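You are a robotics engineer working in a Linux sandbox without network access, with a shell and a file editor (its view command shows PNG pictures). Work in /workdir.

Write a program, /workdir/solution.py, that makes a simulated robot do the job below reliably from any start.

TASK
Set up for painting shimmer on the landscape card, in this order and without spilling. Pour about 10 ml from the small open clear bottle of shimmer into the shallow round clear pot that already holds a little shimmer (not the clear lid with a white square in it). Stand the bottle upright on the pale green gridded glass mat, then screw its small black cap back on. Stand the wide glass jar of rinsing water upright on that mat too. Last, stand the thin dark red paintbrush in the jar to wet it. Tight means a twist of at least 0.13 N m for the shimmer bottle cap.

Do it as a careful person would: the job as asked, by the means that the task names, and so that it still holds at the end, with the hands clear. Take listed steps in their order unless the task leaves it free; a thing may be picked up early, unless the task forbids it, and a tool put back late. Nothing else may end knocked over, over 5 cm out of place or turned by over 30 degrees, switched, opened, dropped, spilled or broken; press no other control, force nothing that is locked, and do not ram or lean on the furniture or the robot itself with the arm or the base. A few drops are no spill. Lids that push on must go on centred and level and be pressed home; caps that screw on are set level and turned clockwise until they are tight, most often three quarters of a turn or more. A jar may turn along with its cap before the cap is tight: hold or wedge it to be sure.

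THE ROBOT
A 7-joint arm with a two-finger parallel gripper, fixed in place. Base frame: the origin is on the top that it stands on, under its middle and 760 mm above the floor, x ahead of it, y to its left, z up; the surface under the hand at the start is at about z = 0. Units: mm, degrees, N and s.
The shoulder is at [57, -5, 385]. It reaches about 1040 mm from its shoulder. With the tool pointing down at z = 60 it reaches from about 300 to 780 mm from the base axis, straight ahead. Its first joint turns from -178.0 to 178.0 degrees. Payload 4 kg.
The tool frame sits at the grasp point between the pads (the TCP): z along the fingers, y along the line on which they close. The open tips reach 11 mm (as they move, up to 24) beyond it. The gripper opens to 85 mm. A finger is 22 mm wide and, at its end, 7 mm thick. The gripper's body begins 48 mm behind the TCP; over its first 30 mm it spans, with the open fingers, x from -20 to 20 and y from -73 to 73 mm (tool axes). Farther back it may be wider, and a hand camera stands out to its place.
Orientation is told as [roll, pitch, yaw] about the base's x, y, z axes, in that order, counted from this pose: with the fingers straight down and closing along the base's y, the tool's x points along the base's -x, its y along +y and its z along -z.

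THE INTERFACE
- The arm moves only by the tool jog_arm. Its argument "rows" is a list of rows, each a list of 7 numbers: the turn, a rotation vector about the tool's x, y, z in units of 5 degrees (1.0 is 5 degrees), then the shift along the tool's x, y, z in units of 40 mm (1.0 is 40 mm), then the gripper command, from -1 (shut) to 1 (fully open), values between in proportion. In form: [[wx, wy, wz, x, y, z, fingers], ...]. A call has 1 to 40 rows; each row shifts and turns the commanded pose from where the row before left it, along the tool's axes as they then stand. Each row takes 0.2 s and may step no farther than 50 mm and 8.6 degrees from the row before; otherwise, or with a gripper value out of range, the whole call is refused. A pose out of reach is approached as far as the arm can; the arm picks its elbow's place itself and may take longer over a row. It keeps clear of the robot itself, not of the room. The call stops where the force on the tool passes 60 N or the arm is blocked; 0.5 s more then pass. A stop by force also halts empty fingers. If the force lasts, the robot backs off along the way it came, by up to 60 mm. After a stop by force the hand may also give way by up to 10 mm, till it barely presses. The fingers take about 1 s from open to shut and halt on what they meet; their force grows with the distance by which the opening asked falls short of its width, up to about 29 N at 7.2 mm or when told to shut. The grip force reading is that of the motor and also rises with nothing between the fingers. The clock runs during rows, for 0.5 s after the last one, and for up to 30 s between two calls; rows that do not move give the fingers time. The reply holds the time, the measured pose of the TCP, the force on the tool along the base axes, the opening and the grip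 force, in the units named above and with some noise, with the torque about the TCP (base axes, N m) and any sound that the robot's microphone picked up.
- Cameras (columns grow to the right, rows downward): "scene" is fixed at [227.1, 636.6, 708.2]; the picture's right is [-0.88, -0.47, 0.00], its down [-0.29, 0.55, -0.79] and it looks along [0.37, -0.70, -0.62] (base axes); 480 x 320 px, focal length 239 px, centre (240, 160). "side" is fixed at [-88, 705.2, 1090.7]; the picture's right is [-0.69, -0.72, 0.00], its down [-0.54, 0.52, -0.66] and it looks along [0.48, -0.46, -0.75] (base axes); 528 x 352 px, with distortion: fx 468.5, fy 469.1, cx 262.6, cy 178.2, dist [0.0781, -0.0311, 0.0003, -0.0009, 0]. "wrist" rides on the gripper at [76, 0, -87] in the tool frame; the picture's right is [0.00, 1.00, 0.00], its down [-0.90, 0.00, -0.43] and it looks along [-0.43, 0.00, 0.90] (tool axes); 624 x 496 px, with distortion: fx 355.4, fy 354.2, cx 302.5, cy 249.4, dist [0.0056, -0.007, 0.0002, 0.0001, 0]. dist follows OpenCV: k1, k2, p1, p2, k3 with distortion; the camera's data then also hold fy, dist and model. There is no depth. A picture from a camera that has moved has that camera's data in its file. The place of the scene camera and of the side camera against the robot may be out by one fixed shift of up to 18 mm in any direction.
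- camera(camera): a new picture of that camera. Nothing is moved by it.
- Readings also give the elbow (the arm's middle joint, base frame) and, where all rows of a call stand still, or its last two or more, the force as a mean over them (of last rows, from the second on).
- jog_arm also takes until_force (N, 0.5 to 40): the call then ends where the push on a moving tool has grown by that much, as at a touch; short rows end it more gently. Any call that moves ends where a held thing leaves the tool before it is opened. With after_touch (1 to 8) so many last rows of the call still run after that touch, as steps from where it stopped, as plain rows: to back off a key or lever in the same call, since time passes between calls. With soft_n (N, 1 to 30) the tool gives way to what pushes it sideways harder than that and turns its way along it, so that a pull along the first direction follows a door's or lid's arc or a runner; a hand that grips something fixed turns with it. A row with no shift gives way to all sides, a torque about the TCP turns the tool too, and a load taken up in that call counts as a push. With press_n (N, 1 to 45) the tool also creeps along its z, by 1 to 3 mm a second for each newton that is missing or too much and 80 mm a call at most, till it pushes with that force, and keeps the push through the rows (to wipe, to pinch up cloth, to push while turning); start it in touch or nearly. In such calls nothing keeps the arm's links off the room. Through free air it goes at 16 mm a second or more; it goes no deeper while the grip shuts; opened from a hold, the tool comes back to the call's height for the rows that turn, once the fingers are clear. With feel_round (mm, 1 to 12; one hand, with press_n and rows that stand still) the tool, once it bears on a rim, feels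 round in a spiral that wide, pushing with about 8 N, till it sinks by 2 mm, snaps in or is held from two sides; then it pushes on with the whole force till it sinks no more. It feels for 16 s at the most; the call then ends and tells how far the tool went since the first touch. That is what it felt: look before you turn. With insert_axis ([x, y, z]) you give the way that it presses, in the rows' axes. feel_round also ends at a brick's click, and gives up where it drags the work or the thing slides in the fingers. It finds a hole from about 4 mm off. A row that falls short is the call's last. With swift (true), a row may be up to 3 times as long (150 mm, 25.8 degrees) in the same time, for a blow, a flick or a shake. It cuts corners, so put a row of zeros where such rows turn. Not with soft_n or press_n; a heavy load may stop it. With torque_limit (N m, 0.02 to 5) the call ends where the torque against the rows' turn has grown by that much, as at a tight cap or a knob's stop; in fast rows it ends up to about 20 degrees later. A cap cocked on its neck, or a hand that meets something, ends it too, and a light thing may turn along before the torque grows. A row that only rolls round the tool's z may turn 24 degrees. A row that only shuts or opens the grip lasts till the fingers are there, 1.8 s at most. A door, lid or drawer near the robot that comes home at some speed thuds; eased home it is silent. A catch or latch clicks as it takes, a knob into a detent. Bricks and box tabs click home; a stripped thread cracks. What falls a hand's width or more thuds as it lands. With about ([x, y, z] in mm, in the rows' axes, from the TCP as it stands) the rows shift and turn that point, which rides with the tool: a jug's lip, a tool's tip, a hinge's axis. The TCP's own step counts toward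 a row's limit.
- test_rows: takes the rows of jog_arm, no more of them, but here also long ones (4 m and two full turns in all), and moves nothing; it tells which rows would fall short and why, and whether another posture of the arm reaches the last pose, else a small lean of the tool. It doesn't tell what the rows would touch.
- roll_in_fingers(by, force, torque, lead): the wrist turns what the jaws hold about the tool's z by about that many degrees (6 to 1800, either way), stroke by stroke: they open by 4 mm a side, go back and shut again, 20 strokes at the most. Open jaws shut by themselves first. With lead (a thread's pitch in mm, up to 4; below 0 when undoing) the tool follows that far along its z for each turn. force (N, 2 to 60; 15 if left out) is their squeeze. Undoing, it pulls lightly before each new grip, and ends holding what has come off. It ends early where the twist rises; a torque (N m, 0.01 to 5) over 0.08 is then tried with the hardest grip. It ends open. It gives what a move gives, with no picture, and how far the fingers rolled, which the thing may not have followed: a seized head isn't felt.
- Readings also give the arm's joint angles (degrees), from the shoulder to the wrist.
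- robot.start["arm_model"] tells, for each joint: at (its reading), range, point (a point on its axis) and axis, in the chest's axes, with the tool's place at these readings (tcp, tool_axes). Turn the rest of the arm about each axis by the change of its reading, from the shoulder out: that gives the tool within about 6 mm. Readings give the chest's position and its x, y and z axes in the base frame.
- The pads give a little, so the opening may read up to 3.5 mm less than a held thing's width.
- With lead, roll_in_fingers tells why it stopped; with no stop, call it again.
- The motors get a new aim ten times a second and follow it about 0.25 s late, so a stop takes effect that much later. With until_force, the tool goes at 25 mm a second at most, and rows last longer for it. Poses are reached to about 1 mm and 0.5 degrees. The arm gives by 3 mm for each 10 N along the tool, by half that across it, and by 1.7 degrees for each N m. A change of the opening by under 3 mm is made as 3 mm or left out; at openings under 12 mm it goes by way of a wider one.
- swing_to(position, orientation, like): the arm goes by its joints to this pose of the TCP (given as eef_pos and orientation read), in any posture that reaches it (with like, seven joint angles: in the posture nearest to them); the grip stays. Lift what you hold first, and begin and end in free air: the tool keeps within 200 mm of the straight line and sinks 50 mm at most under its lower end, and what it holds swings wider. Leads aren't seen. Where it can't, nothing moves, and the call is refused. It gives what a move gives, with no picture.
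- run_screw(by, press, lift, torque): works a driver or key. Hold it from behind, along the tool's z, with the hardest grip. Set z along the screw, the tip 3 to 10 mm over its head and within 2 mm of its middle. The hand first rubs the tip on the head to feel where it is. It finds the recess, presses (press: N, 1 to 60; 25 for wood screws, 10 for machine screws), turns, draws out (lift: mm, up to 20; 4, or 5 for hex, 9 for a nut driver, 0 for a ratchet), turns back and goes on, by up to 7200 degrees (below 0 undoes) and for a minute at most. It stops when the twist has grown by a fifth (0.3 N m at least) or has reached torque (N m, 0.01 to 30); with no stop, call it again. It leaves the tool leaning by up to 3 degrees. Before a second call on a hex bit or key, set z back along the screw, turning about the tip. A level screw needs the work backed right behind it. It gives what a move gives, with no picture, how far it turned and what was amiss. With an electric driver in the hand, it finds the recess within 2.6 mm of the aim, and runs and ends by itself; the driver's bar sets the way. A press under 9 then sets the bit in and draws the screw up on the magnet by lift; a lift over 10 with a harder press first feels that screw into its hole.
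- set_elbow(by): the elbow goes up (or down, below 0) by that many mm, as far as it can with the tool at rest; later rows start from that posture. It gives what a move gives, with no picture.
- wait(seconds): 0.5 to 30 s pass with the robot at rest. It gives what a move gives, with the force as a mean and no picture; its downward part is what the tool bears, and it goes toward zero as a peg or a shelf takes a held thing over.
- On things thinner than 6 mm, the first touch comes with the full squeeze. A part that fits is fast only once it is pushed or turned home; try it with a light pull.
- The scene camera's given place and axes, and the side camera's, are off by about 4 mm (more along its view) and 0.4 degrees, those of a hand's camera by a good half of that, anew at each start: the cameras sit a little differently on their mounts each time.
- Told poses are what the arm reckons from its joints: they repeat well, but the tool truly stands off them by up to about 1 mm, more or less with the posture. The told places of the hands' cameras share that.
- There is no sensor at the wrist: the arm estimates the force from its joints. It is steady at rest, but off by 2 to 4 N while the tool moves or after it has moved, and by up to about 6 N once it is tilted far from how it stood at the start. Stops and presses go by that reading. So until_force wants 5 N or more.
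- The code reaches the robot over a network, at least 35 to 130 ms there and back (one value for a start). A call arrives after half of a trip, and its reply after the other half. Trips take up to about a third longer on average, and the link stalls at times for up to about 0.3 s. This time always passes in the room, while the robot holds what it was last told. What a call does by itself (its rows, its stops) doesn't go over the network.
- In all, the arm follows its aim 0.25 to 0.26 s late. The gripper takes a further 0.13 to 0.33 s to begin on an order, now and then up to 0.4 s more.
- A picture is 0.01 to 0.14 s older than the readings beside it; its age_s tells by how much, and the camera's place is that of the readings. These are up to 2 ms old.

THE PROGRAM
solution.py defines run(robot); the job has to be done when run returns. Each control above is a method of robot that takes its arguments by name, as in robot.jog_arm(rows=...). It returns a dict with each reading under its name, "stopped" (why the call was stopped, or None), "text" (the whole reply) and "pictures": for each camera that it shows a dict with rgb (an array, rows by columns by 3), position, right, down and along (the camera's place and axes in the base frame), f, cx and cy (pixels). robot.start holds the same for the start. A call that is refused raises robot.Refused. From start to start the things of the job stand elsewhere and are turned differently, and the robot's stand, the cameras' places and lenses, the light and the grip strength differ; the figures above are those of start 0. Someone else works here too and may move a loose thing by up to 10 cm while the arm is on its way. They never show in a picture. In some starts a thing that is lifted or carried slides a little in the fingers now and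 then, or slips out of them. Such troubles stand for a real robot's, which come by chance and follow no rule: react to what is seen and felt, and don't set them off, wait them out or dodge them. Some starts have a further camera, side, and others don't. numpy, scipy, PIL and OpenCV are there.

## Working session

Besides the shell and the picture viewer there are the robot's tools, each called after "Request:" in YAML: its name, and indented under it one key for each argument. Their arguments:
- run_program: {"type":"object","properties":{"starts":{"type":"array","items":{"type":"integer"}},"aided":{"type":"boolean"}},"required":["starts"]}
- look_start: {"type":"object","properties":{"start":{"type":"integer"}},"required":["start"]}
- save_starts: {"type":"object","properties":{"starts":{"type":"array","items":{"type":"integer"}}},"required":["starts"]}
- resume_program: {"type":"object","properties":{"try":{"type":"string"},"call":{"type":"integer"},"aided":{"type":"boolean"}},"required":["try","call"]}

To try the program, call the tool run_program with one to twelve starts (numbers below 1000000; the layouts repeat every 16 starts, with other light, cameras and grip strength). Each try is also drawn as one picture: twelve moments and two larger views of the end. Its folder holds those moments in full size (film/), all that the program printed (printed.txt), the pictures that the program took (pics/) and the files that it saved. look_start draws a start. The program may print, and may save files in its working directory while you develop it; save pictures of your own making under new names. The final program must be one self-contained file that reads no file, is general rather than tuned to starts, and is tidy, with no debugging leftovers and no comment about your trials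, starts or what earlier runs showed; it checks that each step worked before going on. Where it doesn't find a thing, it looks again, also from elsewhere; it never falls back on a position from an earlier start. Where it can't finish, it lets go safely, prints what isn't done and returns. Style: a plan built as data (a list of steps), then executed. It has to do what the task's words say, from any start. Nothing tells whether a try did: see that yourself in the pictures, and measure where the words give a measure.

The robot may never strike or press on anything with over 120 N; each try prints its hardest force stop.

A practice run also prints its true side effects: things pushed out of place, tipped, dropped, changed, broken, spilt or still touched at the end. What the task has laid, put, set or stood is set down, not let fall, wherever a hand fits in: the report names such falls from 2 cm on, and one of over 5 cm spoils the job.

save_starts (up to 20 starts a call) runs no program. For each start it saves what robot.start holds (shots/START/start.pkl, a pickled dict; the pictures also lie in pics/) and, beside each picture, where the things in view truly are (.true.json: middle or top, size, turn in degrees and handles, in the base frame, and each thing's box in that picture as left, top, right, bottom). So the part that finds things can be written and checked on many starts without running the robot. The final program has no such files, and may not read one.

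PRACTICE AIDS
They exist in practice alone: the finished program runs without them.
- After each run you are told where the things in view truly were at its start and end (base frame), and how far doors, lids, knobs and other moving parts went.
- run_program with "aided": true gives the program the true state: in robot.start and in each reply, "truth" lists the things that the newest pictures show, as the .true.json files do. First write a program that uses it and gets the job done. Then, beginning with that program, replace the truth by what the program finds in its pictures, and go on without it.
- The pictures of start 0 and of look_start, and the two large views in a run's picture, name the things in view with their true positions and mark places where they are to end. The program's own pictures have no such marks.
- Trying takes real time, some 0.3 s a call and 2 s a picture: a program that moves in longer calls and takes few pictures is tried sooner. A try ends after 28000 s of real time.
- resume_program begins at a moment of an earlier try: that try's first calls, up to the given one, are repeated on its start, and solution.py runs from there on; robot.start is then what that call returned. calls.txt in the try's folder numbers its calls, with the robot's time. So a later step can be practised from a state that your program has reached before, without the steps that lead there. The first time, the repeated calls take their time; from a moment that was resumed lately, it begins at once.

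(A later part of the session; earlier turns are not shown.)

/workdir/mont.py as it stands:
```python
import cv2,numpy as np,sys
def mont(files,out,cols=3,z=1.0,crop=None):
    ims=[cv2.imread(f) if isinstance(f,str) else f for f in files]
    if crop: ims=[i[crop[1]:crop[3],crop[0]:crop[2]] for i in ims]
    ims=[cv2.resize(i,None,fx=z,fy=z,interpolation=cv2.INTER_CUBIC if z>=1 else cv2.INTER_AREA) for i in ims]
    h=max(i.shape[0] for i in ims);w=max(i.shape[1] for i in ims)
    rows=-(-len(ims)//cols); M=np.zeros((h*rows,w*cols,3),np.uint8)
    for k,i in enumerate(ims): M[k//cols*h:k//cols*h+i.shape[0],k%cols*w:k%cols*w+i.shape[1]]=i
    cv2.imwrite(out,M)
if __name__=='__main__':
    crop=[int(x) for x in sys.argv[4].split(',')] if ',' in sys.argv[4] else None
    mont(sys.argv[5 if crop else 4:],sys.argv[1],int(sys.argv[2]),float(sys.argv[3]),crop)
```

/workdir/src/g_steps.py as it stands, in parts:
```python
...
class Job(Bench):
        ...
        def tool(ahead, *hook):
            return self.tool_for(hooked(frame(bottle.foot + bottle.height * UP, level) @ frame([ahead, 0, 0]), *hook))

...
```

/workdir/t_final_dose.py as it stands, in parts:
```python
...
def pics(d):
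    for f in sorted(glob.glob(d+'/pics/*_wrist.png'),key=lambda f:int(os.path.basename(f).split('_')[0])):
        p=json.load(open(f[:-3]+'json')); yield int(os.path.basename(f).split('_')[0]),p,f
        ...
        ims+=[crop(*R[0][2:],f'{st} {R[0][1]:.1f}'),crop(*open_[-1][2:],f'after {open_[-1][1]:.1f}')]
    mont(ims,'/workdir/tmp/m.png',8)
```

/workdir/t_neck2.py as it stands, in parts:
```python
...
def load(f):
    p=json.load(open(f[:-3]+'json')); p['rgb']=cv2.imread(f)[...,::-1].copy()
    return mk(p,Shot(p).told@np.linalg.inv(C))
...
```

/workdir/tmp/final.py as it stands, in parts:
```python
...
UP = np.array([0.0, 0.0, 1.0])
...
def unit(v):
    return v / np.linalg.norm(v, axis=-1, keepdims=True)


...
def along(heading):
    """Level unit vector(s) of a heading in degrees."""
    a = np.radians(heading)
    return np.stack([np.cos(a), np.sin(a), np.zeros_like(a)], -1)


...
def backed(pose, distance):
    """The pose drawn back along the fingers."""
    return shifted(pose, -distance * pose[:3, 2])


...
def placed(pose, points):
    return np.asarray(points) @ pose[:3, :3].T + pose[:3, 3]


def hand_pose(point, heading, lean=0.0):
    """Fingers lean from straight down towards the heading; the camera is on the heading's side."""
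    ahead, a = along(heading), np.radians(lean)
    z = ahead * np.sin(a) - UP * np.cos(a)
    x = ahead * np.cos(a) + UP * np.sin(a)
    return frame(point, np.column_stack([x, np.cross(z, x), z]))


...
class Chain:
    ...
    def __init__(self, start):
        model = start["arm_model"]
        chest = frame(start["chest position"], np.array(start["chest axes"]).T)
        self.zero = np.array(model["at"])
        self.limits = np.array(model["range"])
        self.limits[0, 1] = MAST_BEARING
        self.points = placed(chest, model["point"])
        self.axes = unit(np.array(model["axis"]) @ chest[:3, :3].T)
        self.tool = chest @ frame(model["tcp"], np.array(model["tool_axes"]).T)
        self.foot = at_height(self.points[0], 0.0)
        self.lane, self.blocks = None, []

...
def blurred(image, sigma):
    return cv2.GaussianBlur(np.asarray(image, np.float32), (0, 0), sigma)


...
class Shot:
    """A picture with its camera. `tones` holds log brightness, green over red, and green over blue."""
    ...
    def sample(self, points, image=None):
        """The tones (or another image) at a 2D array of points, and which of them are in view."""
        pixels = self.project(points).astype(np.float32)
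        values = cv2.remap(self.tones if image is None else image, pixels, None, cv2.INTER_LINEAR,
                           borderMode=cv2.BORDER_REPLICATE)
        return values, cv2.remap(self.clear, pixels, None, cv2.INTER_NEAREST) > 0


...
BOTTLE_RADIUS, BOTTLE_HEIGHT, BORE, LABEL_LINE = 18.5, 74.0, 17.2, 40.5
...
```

```bash
cd /workdir && cp solution.py old/final_055.py && rm -rf old/src_055 && cp -r src old/src_055 && python t_final_dose.py 055 2>&1 | tail -30; ls runs/055_start300153 runs/055_start300153/pics | head -120 | tr '\n' ' '
```

```text
300000 44:36.4 48:36.5 111:27.4 117:28.0 145:28.3 149:28.1 204:24.8 209:24.9 279:24.8 285:24.4 | ml 10.8
300017 43:33.5 47:33.0 106:23.6 109:23.5 178:23.5 | ml 9.0
300034 45:36.1 49:36.0 111:27.7 117:27.8 168:25.7 174:26.2 245:25.9 251:26.1 | ml 9.4
300051 41:34.2 45:34.4 106:26.0 109:26.8 140:26.2 144:17.6 195:23.9 199:24.2 261:23.6 264:23.9 | ml 9.5
300068 41:38.6 45:38.5 104:31.2 110:31.2 151:31.1 155:30.8 203:26.8 206:26.3 277:27.0 280:26.6 | ml 11.2
300085 41:36.3 46:36.2 90:35.7 96:35.8 151:27.5 206:25.6 211:26.0 280:25.5 284:24.8 | ml 9.7
300102 43:42.6 47:42.9 107:33.2 110:33.5 188:31.4 194:33.0 | ml 8.8
300119 42:43.9 46:43.9 108:34.9 115:35.2 168:33.6 173:33.9 241:33.0 247:33.2 | ml 9.4
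300136 49:35.5 53:35.5 115:26.1 121:25.7 154:25.7 160:25.7 224:25.9 230:25.6 | ml 9.1
300153 41:40.7 45:40.7 86:41.0 92:40.5 125:41.0 131:40.0 182:30.5 188:29.6 250:29.8 256:30.4 | ml 9.9
300170 44:34.6 48:33.9 109:25.0 112:24.3 191:25.1 | ml 8.9
300187 41:34.8 45:34.9 104:25.0 108:24.6 186:24.3 191:24.6 | ml 9.4
runs/055_start300153: calls.txt film film.png pics printed.txt solution.py  runs/055_start300153/pics: 000_scene.json 000_scene.png 000_side.json 000_side.png 000_wrist.json 000_wrist.png 003_wrist.json 003_wrist.png 007_wrist.json 007_wrist.png 010_wrist.json 010_wrist.png 014_wrist.json 014_wrist.png 017_wrist.json 017_wrist.png 020_wrist.json 020_wrist.png 027_wrist.json 027_wrist.png 030_wrist.json 030_wrist.png 034_wrist.json 034_wrist.png 037_wrist.json 037_wrist.png 041_wrist.json 041_wrist.png 045_wrist.json 045_wrist.png 049_wrist.json 049_wrist.png 055_wrist.json 055_wrist.png 061_wrist.json 061_wrist.png 069_wrist.json 069_wrist.png 070_wrist.json 070_wrist.png 086_wrist.json 086_wrist.png 092_wrist.json 092_wrist.png 098_wrist.json 098_wrist.png 104_wrist.json 104_wrist.png 109_wrist.json 109_wrist.png 110_wrist.json 110_wrist.png 125_wrist.json 125_wrist.png 131_wrist.json 131_wrist.png 137_wrist.json 137_wrist.png 142_wrist.json 142_wrist.png 148_wrist.json 148_wrist.png 149_wrist.json 149_wrist.png 151_wrist.json 151_wrist.png 153_wrist.json 153_wrist.png 155_wrist.json 155_wrist.png 158_wrist.json 158_wrist.png 160_wrist.json 160_wrist.png 162_wrist.json 162_wrist.png 164_wrist.json 164_wrist.png 166_wrist.json 166_wrist.png 168_wrist.json 168_wrist.png 182_wrist.json 182_wrist.png 188_wrist.json 188_wrist.png 191_wrist.json 191_wrist.png 194_wrist.json 194_wrist.png 204_wrist.json 204_wrist.png 208_wrist.json 208_wrist.png 213_wrist.json 213_wrist.png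 224_wrist.json 224_wrist.png 238_wrist.json 238_wrist.png 240_wrist.json 240_wrist.png 250_wrist.json 250_wrist.png 256_wrist.json 256_wrist.png 259_wrist.json 259_wrist.png 262_wrist.json 262_wrist.png 268_wrist.json 
```

View /workdir/runs/055_start300153/film.png

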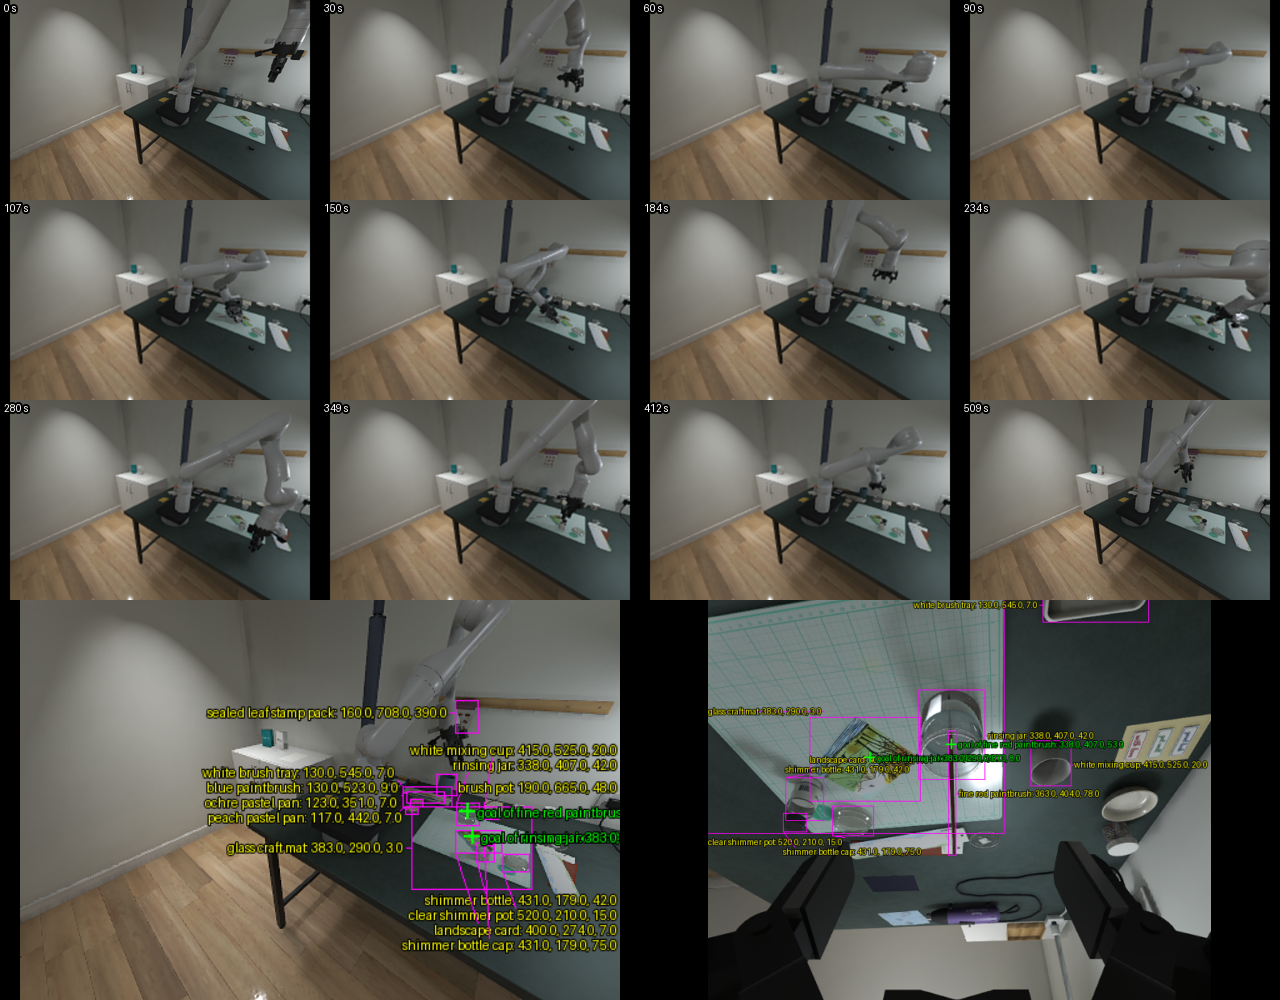

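```bash
cd /workdir && cat > t_card.py <<'E'
import sys,glob,json,cv2,numpy as np
d=sys.argv[1]; P=np.array([float(a) for a in sys.argv[2].split(',')])
lo,hi=int(sys.argv[3]),int(sys.argv[4])
tiles=[]
for f in sorted(glob.glob(d+'/pics/*_wrist.png')):
    n=int(f.split('/')[-1][:3])
    if not lo<=n<=hi: continue
    j=json.load(open(f[:-4]+'.json')); im=cv2.imread(f)
    xs,ys=np.meshgrid(np.arange(-130,130,1.0),np.arange(130,-130,-1.0))
    pts=np.dstack([xs,ys,0*xs])+P
    v=pts-np.array(j['position']); z=v@np.array(j['along'])
    u=j['cx']+j['f']*(v@np.array(j['right']))/z; w=j['cy']+j['f']*(v@np.array(j['down']))/z
    u[z<20]=-1
    if not(0<u[130,130]<im.shape[1] and 0<w[130,130]<im.shape[0]): continue
    t=cv2.remap(im,u.astype('f4'),w.astype('f4'),1); cv2.drawMarker(t,(130,130),(0,0,255),0,10)
    cv2.putText(t,str(n),(3,16),0,.55,(0,255,255),2); tiles.append(cv2.resize(t,(200,200)))
tiles=tiles[:42]
while len(tiles)%7: tiles.append(0*tiles[0])
cv2.imwrite('tmp/m.png',np.vstack([np.hstack(tiles[i:i+7]) for i in range(0,len(tiles),7)]))
E
python t_card.py runs/055_start300153 438,298,7 0 300
```

```text
(no output)
```

View /workdir/tmp/m.png

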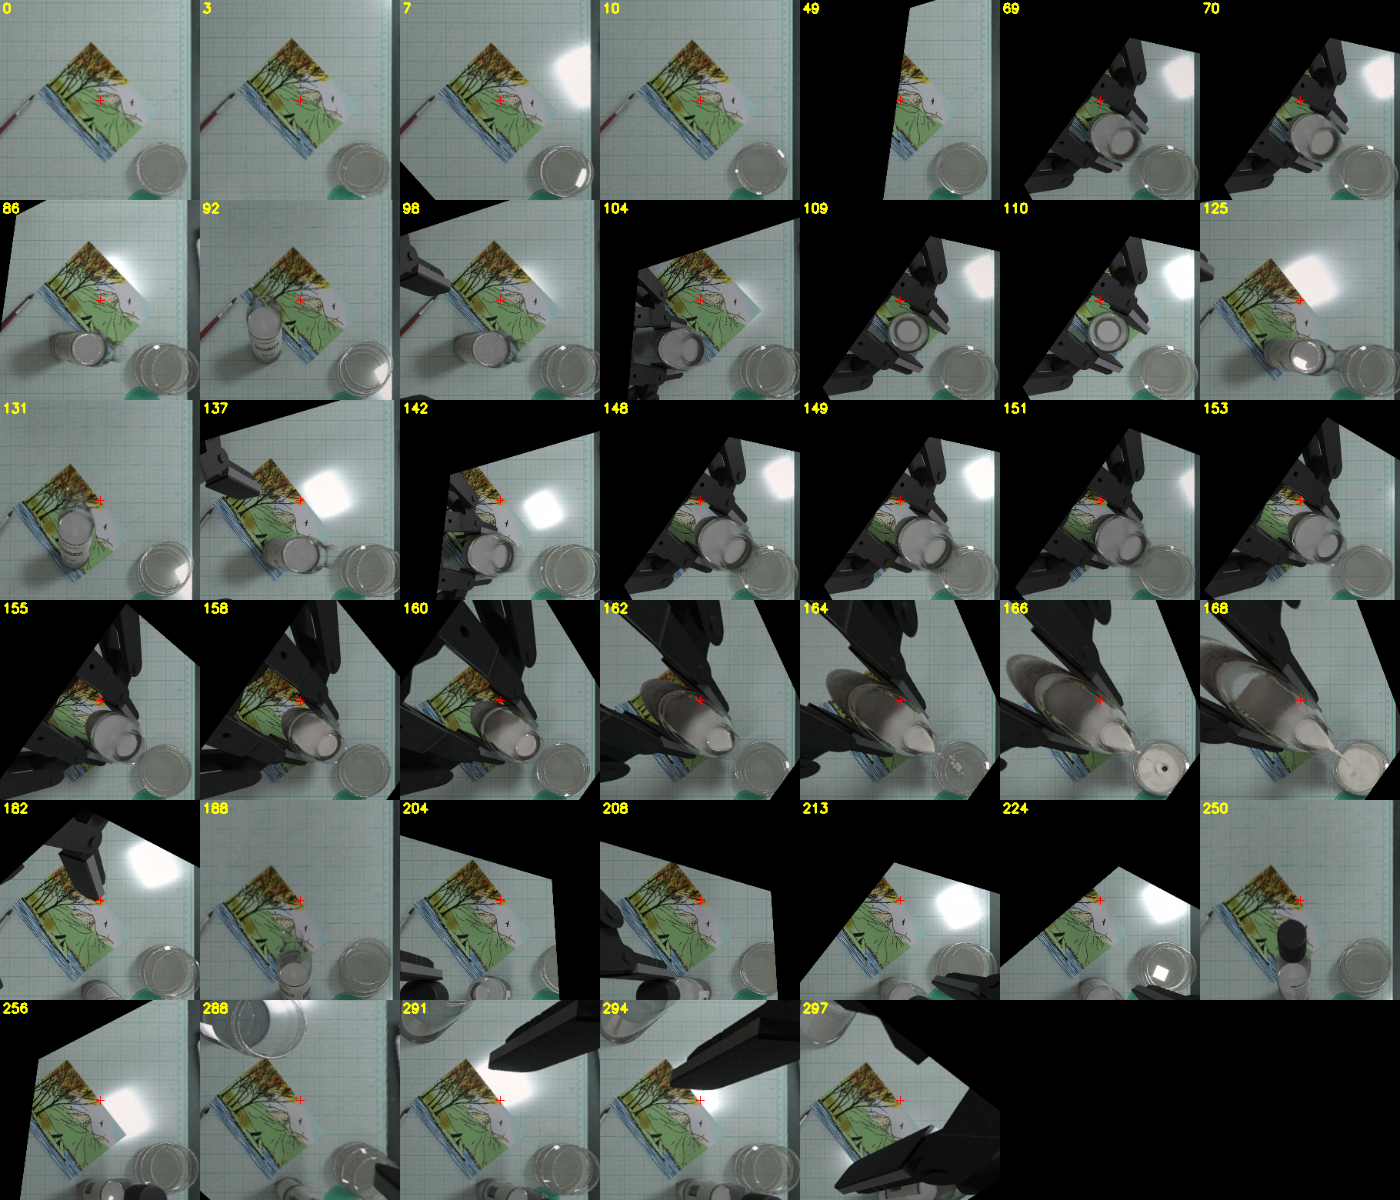

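```bash
cd /workdir && sed -n '100,126p' runs/055_start300153/calls.txt | cut -c1-260; python - <<'E'
import cv2,numpy as np
d='runs/055_start300153/pics/'
ims=[cv2.imread(d+f'{n:03d}_wrist.png') for n in (61,69,104,109)]
cv2.imwrite('tmp/m.png',np.vstack([np.hstack(ims[:2]),np.hstack(ims[2:])]))
E
```

```text
100 166.0 s jog_arm
101 167.8 s jog_arm
102 169.0 s jog_arm
103 169.1 s test_rows
104 171.3 s jog_arm
105 171.4 s camera
106 175.2 s jog_arm
107 183.8 s swing_to
108 183.9 s test_rows
109 185.8 s jog_arm
110 185.9 s camera
111 189.5 s jog_arm
112 197.2 s swing_to
113 197.2 s test_rows
114 200.2 s jog_arm
115 200.3 s camera
116 201.7 s jog_arm
117 202.7 s jog_arm
118 204.3 s jog_arm
119 205.9 s jog_arm
120 205.9 s camera
121 206.3 s test_rows
122 208.1 s jog_arm
123 210.9 s jog_arm
124 211.7 s jog_arm
125 211.8 s camera
126 211.9 s camera
```

View /workdir/tmp/m.png

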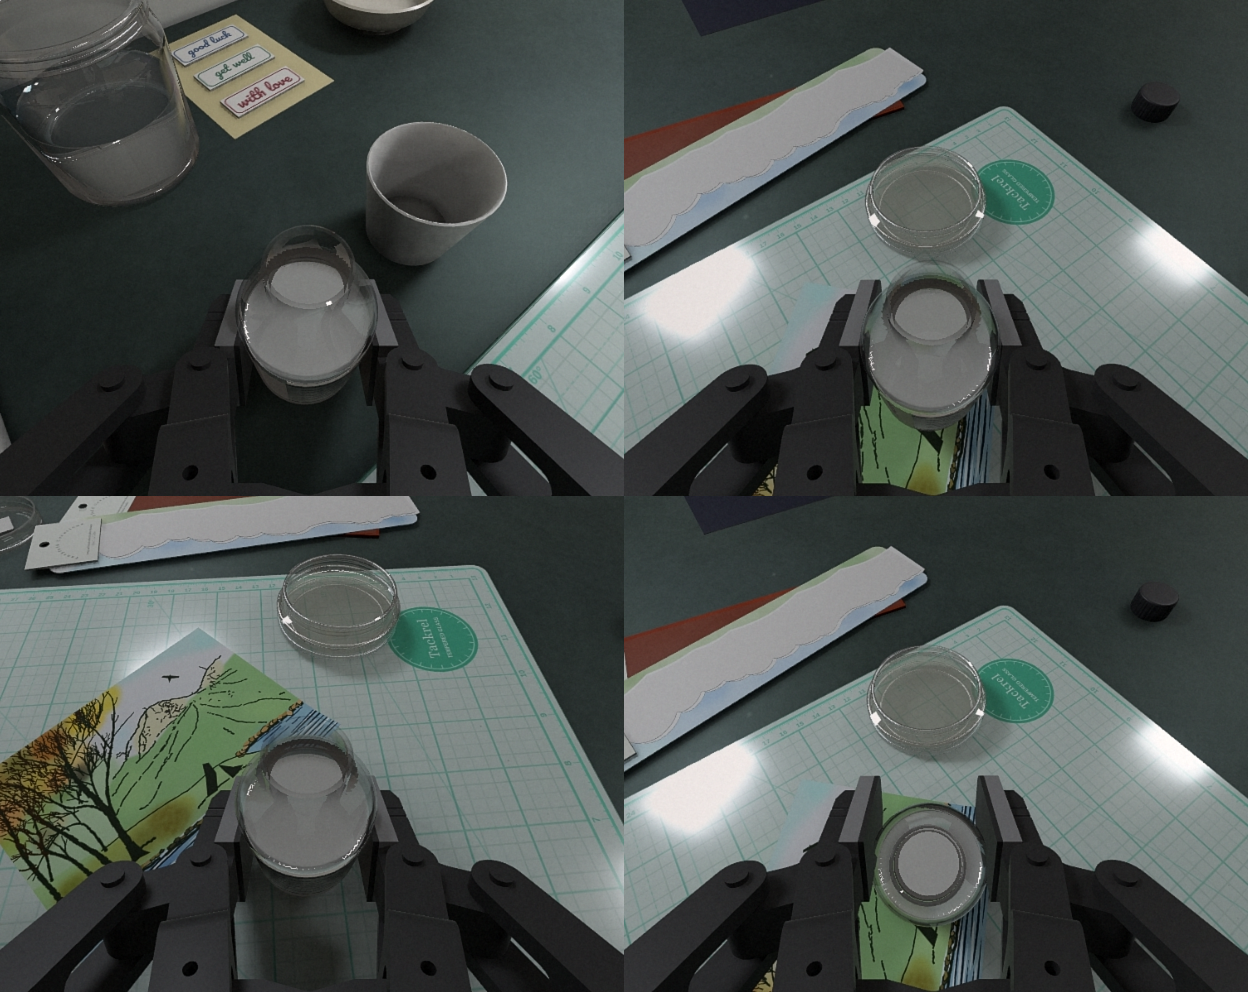

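```bash
cd /workdir && cat dev.py && cat t_final_dose.py && sed -n 1,80p src/b_shots.py
```

```text
"development helpers: loads src parts, logs calls, saves pictures"
import glob,pickle,time,sys,os
for _f in sorted(glob.glob('/workdir/src/*.py')): exec(compile(open(_f).read(),_f,'exec'),globals())
class Spy:
    def __init__(s,robot,verbose=True):
        s._r=robot; s.start=robot.start; s.Refused=robot.Refused; s.n=0; s.last=robot.start; s.verbose=verbose; s.tag=''; s.truth={}
        s.note(robot.start)
    def note(s,l):
        s.now={t['name']:t for t in l.get('truth') or []}; s.truth.update(s.now)
    def __getattr__(s,name):
        def f(**k):
            try: l=getattr(s._r,name)(**k)
            except s.Refused as e: print('  REFUSED',name,np.round(k.get('like',[])),str(e)[:200]); raise
            s.n+=1; s.note(l)
            if name=='camera':
                c=k['camera']; pic=dict(l['pictures'][c]); pic.pop('rgb')
                pickle.dump(dict(pic=pic,reading={a:b for a,b in s.last.items() if a in('eef_pos','orientation','finger_gap','time','joint angles')},truth=l.get('truth'),tag=s.tag),open(f'{s.n:03d}_{c}.pkl','wb'))
                if s.verbose: print(f'#{s.n} camera {c} {s.tag}')
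            elif 'eef_pos' in l:
                s.last=l
                extra=[x for x in l['text'].split('\n') if not x.startswith(('time','eef','orient','wrist_f','moment','finger_gap','grip_f','joint','elbow','chest'))]
                if s.verbose: print(f'#{s.n}',name,{a:b for a,b in k.items() if a not in('rows','position','orientation','like')} or '',len(k.get('rows',[])),'t',l['time'],l['eef_pos'],l['orientation'],'F',l['wrist_force'],'M',l['moment'],'gap',l['finger_gap'],l['grip_force'],'q',[round(x) for x in l['joint angles']],*extra)
            elif s.verbose and 'in reach' not in l['text'][:24]: print(f'#{s.n}',name,l['text'][:300])
            return l
        return f
    def pic(s,tag,cam='wrist'):
        s.tag=tag; l=s.camera(camera=cam); s.tag=''; return l
    def at(s,name):
        t=s.truth[name]; return np.array([*t['centre'][:2],t['foot_top_z'][0]],float)
    def show(s,*names):
        for n in names:
            t=s.truth.get(n); print('   TRUTH',n,t and (t['centre'],t['yaw'],t['tilt'],t['foot_top_z'],{k:v for k,v in t.items() if k not in('name','centre','size','yaw','tilt','foot_top_z')}))
def loadrun(d,cam='wrist'):
    out=[]
    pngs=sorted(glob.glob(f'{d}/pics/*_{cam}.png'),key=lambda f:int(os.path.basename(f).split('_')[0]))
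    pk=sorted(glob.glob(f'{d}/*_{cam}.pkl')); pngs=pngs[len(pngs)-len(pk):]
    for f,png in zip(pk,pngs):
        x=pickle.load(open(f,'rb')); x['n']=int(os.path.basename(f).split('_')[0])
        x['pic']['rgb']=cv2.imread(png)[...,::-1].copy()
        r=x['reading']; x['pose']=frame(r['eef_pos'],Rotation.from_euler('xyz',r['orientation'],degrees=True).as_matrix()@FINGERS_DOWN)
        x['T']={t['name']:t for t in x['truth'] or []}
        out.append(x)
    return out

def sheet(d,tags,cols=3,z=1.0,crop=None,cam='wrist',out='/workdir/tmp/m.png',gam=1.0):
    from mont import mont
    if os.path.exists(out): os.remove(out)
    L=loadrun(d,cam); ims=[]
    for t in tags:
        for x in L:
            if x['tag']==t or x['n']==t:
                i=x['pic']['rgb'][...,::-1]
                if crop: i=i[crop[1]:crop[3],crop[0]:crop[2]]
                i=cv2.resize((255*(i/255.)**gam).astype(np.uint8),None,fx=z,fy=z,interpolation=cv2.INTER_CUBIC if z>=1 else cv2.INTER_AREA)
                cv2.putText(i,f"{x['n']} {x['tag']}",(4,14),0,.5,(0,255,255)); ims.append(i)
    mont(ims,out,cols)
def crops(d,tags,name,half=45,out='/workdir/tmp/m.png',cols=4,px=440,gam=0.8,dz=0,show=True):
    "crops round a true thing, scaled alike"
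    from cam0 import View as V
    from mont import mont
    ims=[]
    for x in loadrun(d) if isinstance(d,str) else d:
        if (tags is None or x['tag'] in tags or x['n'] in tags) and name in x['T']:
            v=V(x['pic']); c=np.array(x['T'][name]['centre'])+dz*UP; w=unit(c-v.o); rt=unit(np.cross(w,UP)) if abs(w[2])<.97 else v.A[0]; dn=np.cross(w,rt)
            a,b=np.meshgrid(np.linspace(-half,half,px),np.linspace(-half,half,px))
            i=(255*(v.sample(c+a[...,None]*rt+b[...,None]*dn)/255.)**gam).astype(np.uint8)[...,::-1].copy()
            cv2.putText(i,f"{x['n']} {x['tag']}",(4,14),0,.5,(0,255,255)); ims.append(i)
    if show: mont(ims,out,cols)
    return ims
"level in the open bottle through a try, from its pictures; args: run prefix"
from dev import *
import json
from mont import mont
def pics(d):
    for f in sorted(glob.glob(d+'/pics/*_wrist.png'),key=lambda f:int(os.path.basename(f).split('_')[0])):
        p=json.load(open(f[:-3]+'json')); yield int(os.path.basename(f).split('_')[0]),p,f
def read(d):
    out=[]
    for n,p,f in pics(d):
        a=np.radians(LENS_TILT/2); v=np.cos(a)*np.array(p['along'])-np.sin(a)*np.array(p['down']); eye=np.array(p['position'])
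        if abs(np.degrees(np.arccos(-v[2]))-38)>1.5: continue
        best=None
        for dist in (200,250,290,330):
            t=eye+dist*v
            if 14<t[2]<28:
                p['rgb']=cv2.imread(f)[...,::-1].copy(); s=Shot(p); foot=at_height(t,0 if not out else 5 if t[2]>21 else 0)
                pose,m=fit_edges([s],BOTTLE.edges,frame(foot),np.eye(3)[:2],6)
                _,capped=fit_edges([s],CAP.edges,shifted(pose,63*UP),np.eye(3)[:2],1.5)
                dark=np.median(s.sample(pose[:3,3]+lattice((0,0),7,1,77))[0][...,0])-np.median(s.sample(pose[:3,3]+lattice((0,0),7,1,25))[0][...,0])
                if m>0.6:
                    L=liquid_level([s],pose[:3,3])
                    if L: out.append((n,L,s,pose[:3,3]))
    return out
def crop(s,foot,txt):
    c=s.project((foot+34*UP)[None])[0]; v=s.project((foot+60*UP)[None])[0]-c
    k=np.linalg.norm(s.eye-foot)/250*2.2
    M=cv2.getRotationMatrix2D(tuple(map(float,c)),np.degrees(np.arctan2(v[0],-v[1])),k); M[:,2]+=np.array([80,120])-c
    i=cv2.warpAffine(s.rgb[...,::-1],M,(160,240),flags=cv2.INTER_CUBIC); i=(255*(i/255.)**.75).astype(np.uint8)
    cv2.putText(i,txt,(2,12),0,.42,(0,255,255)); return i
if __name__=='__main__':
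    ims=[]
    for d in sorted(glob.glob(f'runs/{sys.argv[1]}_start*')):
        R=read(d); st=d.split('start')[1]
        open_=[x for x in R if x[0]<R[-1][0]-35] or R
        print(st,' '.join(f'{n}:{L:.1f}' for n,L,*_ in R),'| ml',round(float(np.mean([x[1] for x in R[:2]])-np.mean([x[1] for x in open_[-2:]]))/LEVEL_PER_ML,1))
        ims+=[crop(*R[0][2:],f'{st} {R[0][1]:.1f}'),crop(*open_[-1][2:],f'after {open_[-1][1]:.1f}')]
    mont(ims,'/workdir/tmp/m.png',8)
# ---------------------------------------------------------------- pictures

MAT_SIDE, MAT_TOP = 356.0, 5.0
LENS = np.array([76.0, 0.0, -87.0])
LENS_TILT = 25.4


def lattice(centre, half, cell, z=0.0):
    """A level square grid of points; rows run along y and columns along x."""
    ticks = cell * np.arange(-round(half / cell), round(half / cell) + 1)
    x, y = np.meshgrid(centre[0] + ticks, centre[1] + ticks)
    return np.dstack([x, y, np.full_like(x, z)])


def blurred(image, sigma):
    return cv2.GaussianBlur(np.asarray(image, np.float32), (0, 0), sigma)


def disc(radius):
    return cv2.getStructuringElement(cv2.MORPH_ELLIPSE, (2 * round(radius) + 1,) * 2)


class Shot:
    """A picture with its camera. `tones` holds log brightness, green over red, and green over blue."""

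    def __init__(self, picture, tool=None, gap=None):
        self.rgb = np.ascontiguousarray(picture["rgb"])
        self.told = frame(picture["position"], np.column_stack([picture[k] for k in ("right", "down", "along")]))
        if tool is not None:
            self.told[:3, 3] = placed(tool, LENS)
        self.camera, self.tool = self.told, tool
        self.focal = np.array([picture["f"], picture.get("fy", picture["f"])])
        self.middle = np.array([picture["cx"], picture["cy"]])
        self.dist = np.array(picture.get("dist", np.zeros(5)), float)
        red, green, blue = np.log(self.rgb.astype(np.float32) + 6).transpose(2, 0, 1)
        self.tones = np.dstack([(red + green + blue) / 3, green - red, green - blue])
        self.clear = np.ones(self.rgb.shape[:2], np.uint8)
        if tool is not None:
            for box in hand_boxes(gap)[:5]:
                self.hide(placed(tool, np.stack(np.meshgrid(*(box + [-3, 3])), -1).reshape(-1, 3)))

    @property
    def eye(self):
        return self.camera[:3, 3]

    def hide(self, points):
        """Leaves out the part of the picture that these points enclose."""
        seen = (points - self.eye) @ self.camera[:3, :3]
        pixels = seen[:, :2] / np.maximum(seen[:, 2:], 2.0) * self.focal + self.middle
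        cv2.fillConvexPoly(self.clear, cv2.convexHull(pixels.astype(np.int32)), 0)

    def sight(self, pixel):
        """The line of sight through a pixel, in the camera's axes."""
        bent = (np.asarray(pixel) - self.middle) / self.focal
        return unit(np.r_[cv2.undistortPoints(bent.reshape(1, 1, 2), np.eye(3), self.dist).ravel(), 1.0])

    def project(self, points):
        seen = (points - self.eye) @ self.camera[:3, :3]
        x, y = np.moveaxis(seen[..., :2] / np.maximum(seen[..., 2:], 1e-3), -1, 0)
        rr = np.minimum(x * x + y * y, 3.0)
        k1, k2, p1, p2, k3 = self.dist
        gain = 1 + rr * (k1 + rr * (k2 + rr * k3))
        bent = np.stack([x * gain + 2 * p1 * x * y + p2 * (rr + 2 * x * x),
                         y * gain + 2 * p2 * x * y + p1 * (rr + 2 * y * y)], -1)
        return np.where((rr < 3.0)[..., None], bent * self.focal + self.middle, -99.0)

    def sample(self, points, image=None):
        """The tones (or another image) at a 2D array of points, and which of them are in view."""
        pixels = self.project(points).astype(np.float32)
        values = cv2.remap(self.tones if image is None else image, pixels, None, cv2.INTER_LINEAR,
                           borderMode=cv2.BORDER_REPLICATE)
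        return values, cv2.remap(self.clear, pixels, None, cv2.INTER_NEAREST) > 0


@dataclass
class Mat:
    centre: np.ndarray
    heading: float

    def inside(self, points):
```

```bash
cd /workdir && cat t_neck2.py; cat src/a_geometry.py | sed -n '/^class Arm/,$p'
```

```text
from aided import *
import json,re
D=[]
def mk(pic,pose): 
    s=Shot(pic,pose,36.5); return s
for d in sorted(glob.glob('runs/029_start*')+glob.glob('runs/03[0-9]_start*')+glob.glob('runs/041_start*')):
    if not os.path.exists(d+'/state_survey.pkl'): continue
    J=restore(d+'/state_survey.pkl'); L=[x for x in loadrun(d) if x['tag'] in('pour:pour','pour:check_grip')]
    for x in L:
        sh=mk(x['pic'],x['pose']); sh.camera=sh.told@J.mount; t=x['T'].get('shimmer bottle')
        if t is None: continue
        if x['tag']=='pour:pour':
            ref=sh; h=heading_of(x['pose'][:3,2]); grasp=np.linalg.inv(x['pose'])@frame(np.array(t['centre'])-37*UP,turn(h*UP)); grasp[1,3]=0; k=0
        else:
            k+=1; P=x['pose']@grasp; true=(np.array(t['centre'])-placed(P,[0,0,37]))@P[:3,:3]
            D.append((d[5:],x['n'],k,ref,sh,grasp,np.r_[true,t['tilt']-np.degrees(np.arccos(min(1,P[2,2])))]))
C=np.linalg.inv(ref.tool)@ref.told
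def load(f):
    p=json.load(open(f[:-3]+'json')); p['rgb']=cv2.imread(f)[...,::-1].copy()
    return mk(p,Shot(p).told@np.linalg.inv(C))
def grasp_of(ref):
    z=ref.tool[:3,2]; lean=np.degrees(np.arccos(-z[2])); return np.linalg.inv(backed(hand_pose(25*UP,0,lean),5))
for d in sorted(glob.glob('runs/035_start*')+glob.glob('runs/043_start*')):
    calls=[l.split()[-1] for l in open(d+'/calls.txt')]; cams=[i for i,c in enumerate(calls) if c=='camera']
    F=sorted(glob.glob(d+'/pics/*_wrist.png'),key=lambda f:int(os.path.basename(f).split('_')[0])); F=F[len(F)-len(cams):]
    for j,i in enumerate(cams[:-2]):
        if cams[j+1]==i+1:
            ref=load(F[j-1]); g=grasp_of(ref)
            D.append((d[5:],i+2,1,ref,load(F[j+1]),g,np.full(4,np.nan)))
            if cams[j+2]==i+3: D.append((d[5:],i+4,2,ref,load(F[j+2]),g,np.full(4,np.nan)))
ref=load('runs/043_start200102/pics/124_wrist.png')
for r in('046','045','044'):
    D.append((r+'_replay',0,3,ref,load(sorted(glob.glob(f'runs/{r}_start200102/pics/*wrist.png'))[-1]),grasp_of(ref),np.array([2,0,-1,4.5])))
for x in D:
    for s in x[3:5]: s.rgb=None
pickle.dump(D,open('tmp/neck.pkl','wb')); print(len(D))
class Arm:
    """The robot's controls, in terms of tool poses in the base frame. Rows count from `aim`, the commanded pose."""

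    def __init__(self, robot):
        self.robot = robot
        self.reading = robot.start
        self.chain = Chain(robot.start)
        self.opening = robot.start["finger_gap"]
        self.aim, self.bearing_down = self.pose, 0.0

    @property
    def pose(self):
        axes = Rotation.from_euler("xyz", self.reading["orientation"], degrees=True).as_matrix()
        return frame(self.reading["eef_pos"], axes @ FINGERS_DOWN)

    @property
    def joints(self):
        return np.array(self.reading["joint angles"])

    @property
    def gap(self):
        return self.reading["finger_gap"]

    @property
    def fingers(self):
        return float(np.clip(self.opening / 42.5 - 1, -1, 1))

    def rows(self, path):
        rows, last = [], self.aim
        for pose in path:
            shift, spin = change(last, pose) @ last[:3, :3]
            rows.append([*(spin / 5).tolist(), *(shift / 40).tolist(), self.fingers])
            last = pose
        return rows

    def manages(self, stops):
        """Whether the robot itself reckons that it gets through these poses."""
        return "fall short" not in self.robot.test_rows(rows=self.rows(route(self.aim, stops, 200, 45)))["text"]

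    def jog(self, path, **options):
        """Runs a path; gives the reason if it was stopped."""
        for first in range(0, len(path), 40):
            part = path[first:first + 40]
            self.reading = self.robot.jog_arm(rows=self.rows(part), **options)
            arrived = not self.reading["stopped"] and self.off(part[-1])[0] < 4 and self.off(part[-1])[1] < 3
            self.aim = between(part[-1], self.pose, 0.25) if arrived else self.pose
            if not arrived:
                break
        if "blocked" in (self.reading["stopped"] or ""):
            self.chain.blocks.append(self.joints)
        return self.reading["stopped"]

    def off(self, pose):
        """Distance and angle from the tool to a pose."""
        return np.linalg.norm(change(self.pose, pose), axis=1)

    def move(self, *stops, step=40.0, swivel=8.0):
        """Moves through free air and checks that the tool arrived."""
        stopped = self.jog(route(self.aim, stops, step, swivel))
        distance, angle = self.off(stops[-1])
        if stopped or distance > 6 or angle > 4:
            raise Setback(f"the arm did not get through ({stopped or 'out of reach'})")

    def feel(self, pose, beyond, step=3.0):
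        """Goes slowly down to a pose where a touch is due, and at most this far beyond; tells whether it met something.

        The force reading wavers, so an early touch counts only if a firmer push gets no farther.
        """
        end = shifted(pose, -beyond * UP)
        while self.jog(route(self.aim, [end], step), until_force=6):
            height = self.pose[2, 3]
            if height > pose[2, 3] + 2.5:
                self.jog(route(self.aim, [end], 1.5), until_force=10)
            if self.pose[2, 3] > height - 2:
                return True
        return False

    def press(self, force, twist=0.0, rate=6.0):
        """Bears down with a force, making up for the arm's sideways give, and then twists clockwise."""
        shift, spin = (self.bearing_down - force) * self.chain.give(self.joints) * [1, 1, 0] @ self.pose[:3, :3]
        fingers, strokes = self.fingers, int(np.ceil(twist / rate))
        rows = 2 * [[*(spin / 10).tolist(), *(shift / 80).tolist(), fingers]] + 4 * [[0, 0, 0, 0, 0, 0, fingers]]
        rows += strokes * [[0, 0, twist / max(strokes, 1) / 5, 0, 0, 0, fingers]]
        self.reading = self.robot.jog_arm(rows=rows, press_n=force)
        self.aim, self.bearing_down = self.pose, force

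    def ease(self):
        """Takes the weight off after a press."""
        self.press(1)
        self.bearing_down = 0.0

    def wind_up(self):
        """Turns the hand anticlockwise as far as the wrist allows."""
        spare = self.chain.limits[6, 1] - 8 - self.joints[6]
        self.move(*(self.aim @ frame(np.zeros(3), turn(-spare * part * UP)) for part in (1 / 3, 2 / 3, 1)))

    def swing(self, pose, posture):
        """Changes to another posture; tells whether the robot found a way."""
        angles = Rotation.from_matrix(pose[:3, :3] @ FINGERS_DOWN).as_euler("xyz", degrees=True)
        try:
            self.reading = self.robot.swing_to(position=pose[:3, 3].tolist(), orientation=angles.tolist(),
                                               like=posture.tolist())
        except self.robot.Refused:
            return False
        arrived = not self.reading["stopped"] and self.off(pose)[0] < 4
        self.aim = between(pose, self.pose, 0.5) if arrived else self.pose
        return arrived

    def grip(self, opening):
        self.opening = opening
        self.jog([self.aim])

    def wait(self, seconds):
        self.reading = self.robot.wait(seconds=seconds)
```

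```bash
cd /workdir && cat > t_neck4.py <<'E'
from dev import *
import json
np.set_printoptions(precision=1,suppress=True,linewidth=200)
ref=pickle.load(open('tmp/neck.pkl','rb'))[0][3]
C=np.linalg.inv(ref.tool)@ref.told
def load(f):
    p=json.load(open(f[:-3]+'json')); p['rgb']=cv2.imread(f)[...,::-1].copy()
    return Shot(p,Shot(p).told@np.linalg.inv(C),36.5)
def grasp_of(ref):
    z=ref.tool[:3,2]; lean=np.degrees(np.arccos(-z[2])); return np.linalg.inv(backed(hand_pose(25*UP,0,lean),5))
slides = np.stack(np.meshgrid(np.arange(-20.0, 20.1, 0.5), 0.0, np.arange(-44.0, 12.1)), -1).reshape(-1, 3)
def ring(before,after,grasp):
    mouth = np.arange(6.5, 12.0, 0.15)[:, None, None] * along(np.linspace(60, 300, 30)) + BOTTLE_HEIGHT * UP
    def edges(shot,slides):
        points=placed(shot.tool@grasp,mouth.reshape(-1,3)+slides[:,None])
        tones,_=shot.sample(points,blurred(shot.tones[...,0],0.8))
        steps=np.tanh(np.abs(np.gradient(tones.reshape(len(slides),*mouth.shape[:2]),axis=1))/0.03)
        return unit((steps-steps.mean(1,keepdims=True)).reshape(len(slides),-1)+1e-9)
    return edges(after,slides)@edges(before,np.zeros((1,3)))[0]
def pours(d):
    calls=[l.split()[-1] for l in open(d+'/calls.txt')]; cams=[i for i,c in enumerate(calls) if c=='camera']
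    F=sorted(glob.glob(d+'/pics/*_wrist.png'),key=lambda f:int(os.path.basename(f).split('_')[0])); F=F[len(F)-len(cams):]
    for j,i in enumerate(cams[:-2]):
        if cams[j+1]==i+1:
            seq=[j-1,j+1]
            while cams[seq[-1]+1]-cams[seq[-1]]<=3 and len(seq)<11: seq.append(seq[-1]+1)
            yield [F[k] for k in seq]
if __name__=='__main__':
  ims=[]
  for d in sorted(glob.glob(f'runs/{sys.argv[1]}_start*')):
    for seq in pours(d):
        if len(seq)<11:
            g=grasp_of(load(seq[0])); a,b=load(seq[-2]),load(seq[-1]); lk=ring(a,b,g); sl=(np.abs(slides)<=[1.5,0,2]).all(1)
            print(d[5:],os.path.basename(seq[-1])[:3],len(seq),'lean',round(np.degrees(np.arccos(-g[2,2]))),slides[lk.argmax()],round(lk.max(),2),round(lk[sl].max(),2))
            for s in(a,b):
                i=s.rgb[190:450,190:430,::-1].copy(); cv2.putText(i,d[14:],(2,12),0,.42,(0,255,255)); ims.append((255*(i/255.)**.7).astype(np.uint8))
  from mont import mont
  mont(ims,'tmp/m.png',6)
E
python t_neck4.py 055
```

```text
055_start300051 125 2 lean 55 [  0.5   0.  -28. ] 0.36 -0.02
055_start300068 135 5 lean 55 [ 1.  0. -4.] 0.53 0.45
055_start300085 071 2 lean 55 [-3.  0. -2.] 0.53 0.33
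055_start300153 070 2 lean 55 [-6.  0. -4.] 0.41 0.03
055_start300153 110 2 lean 55 [-13.   0. -43.] 0.26 0.02
```

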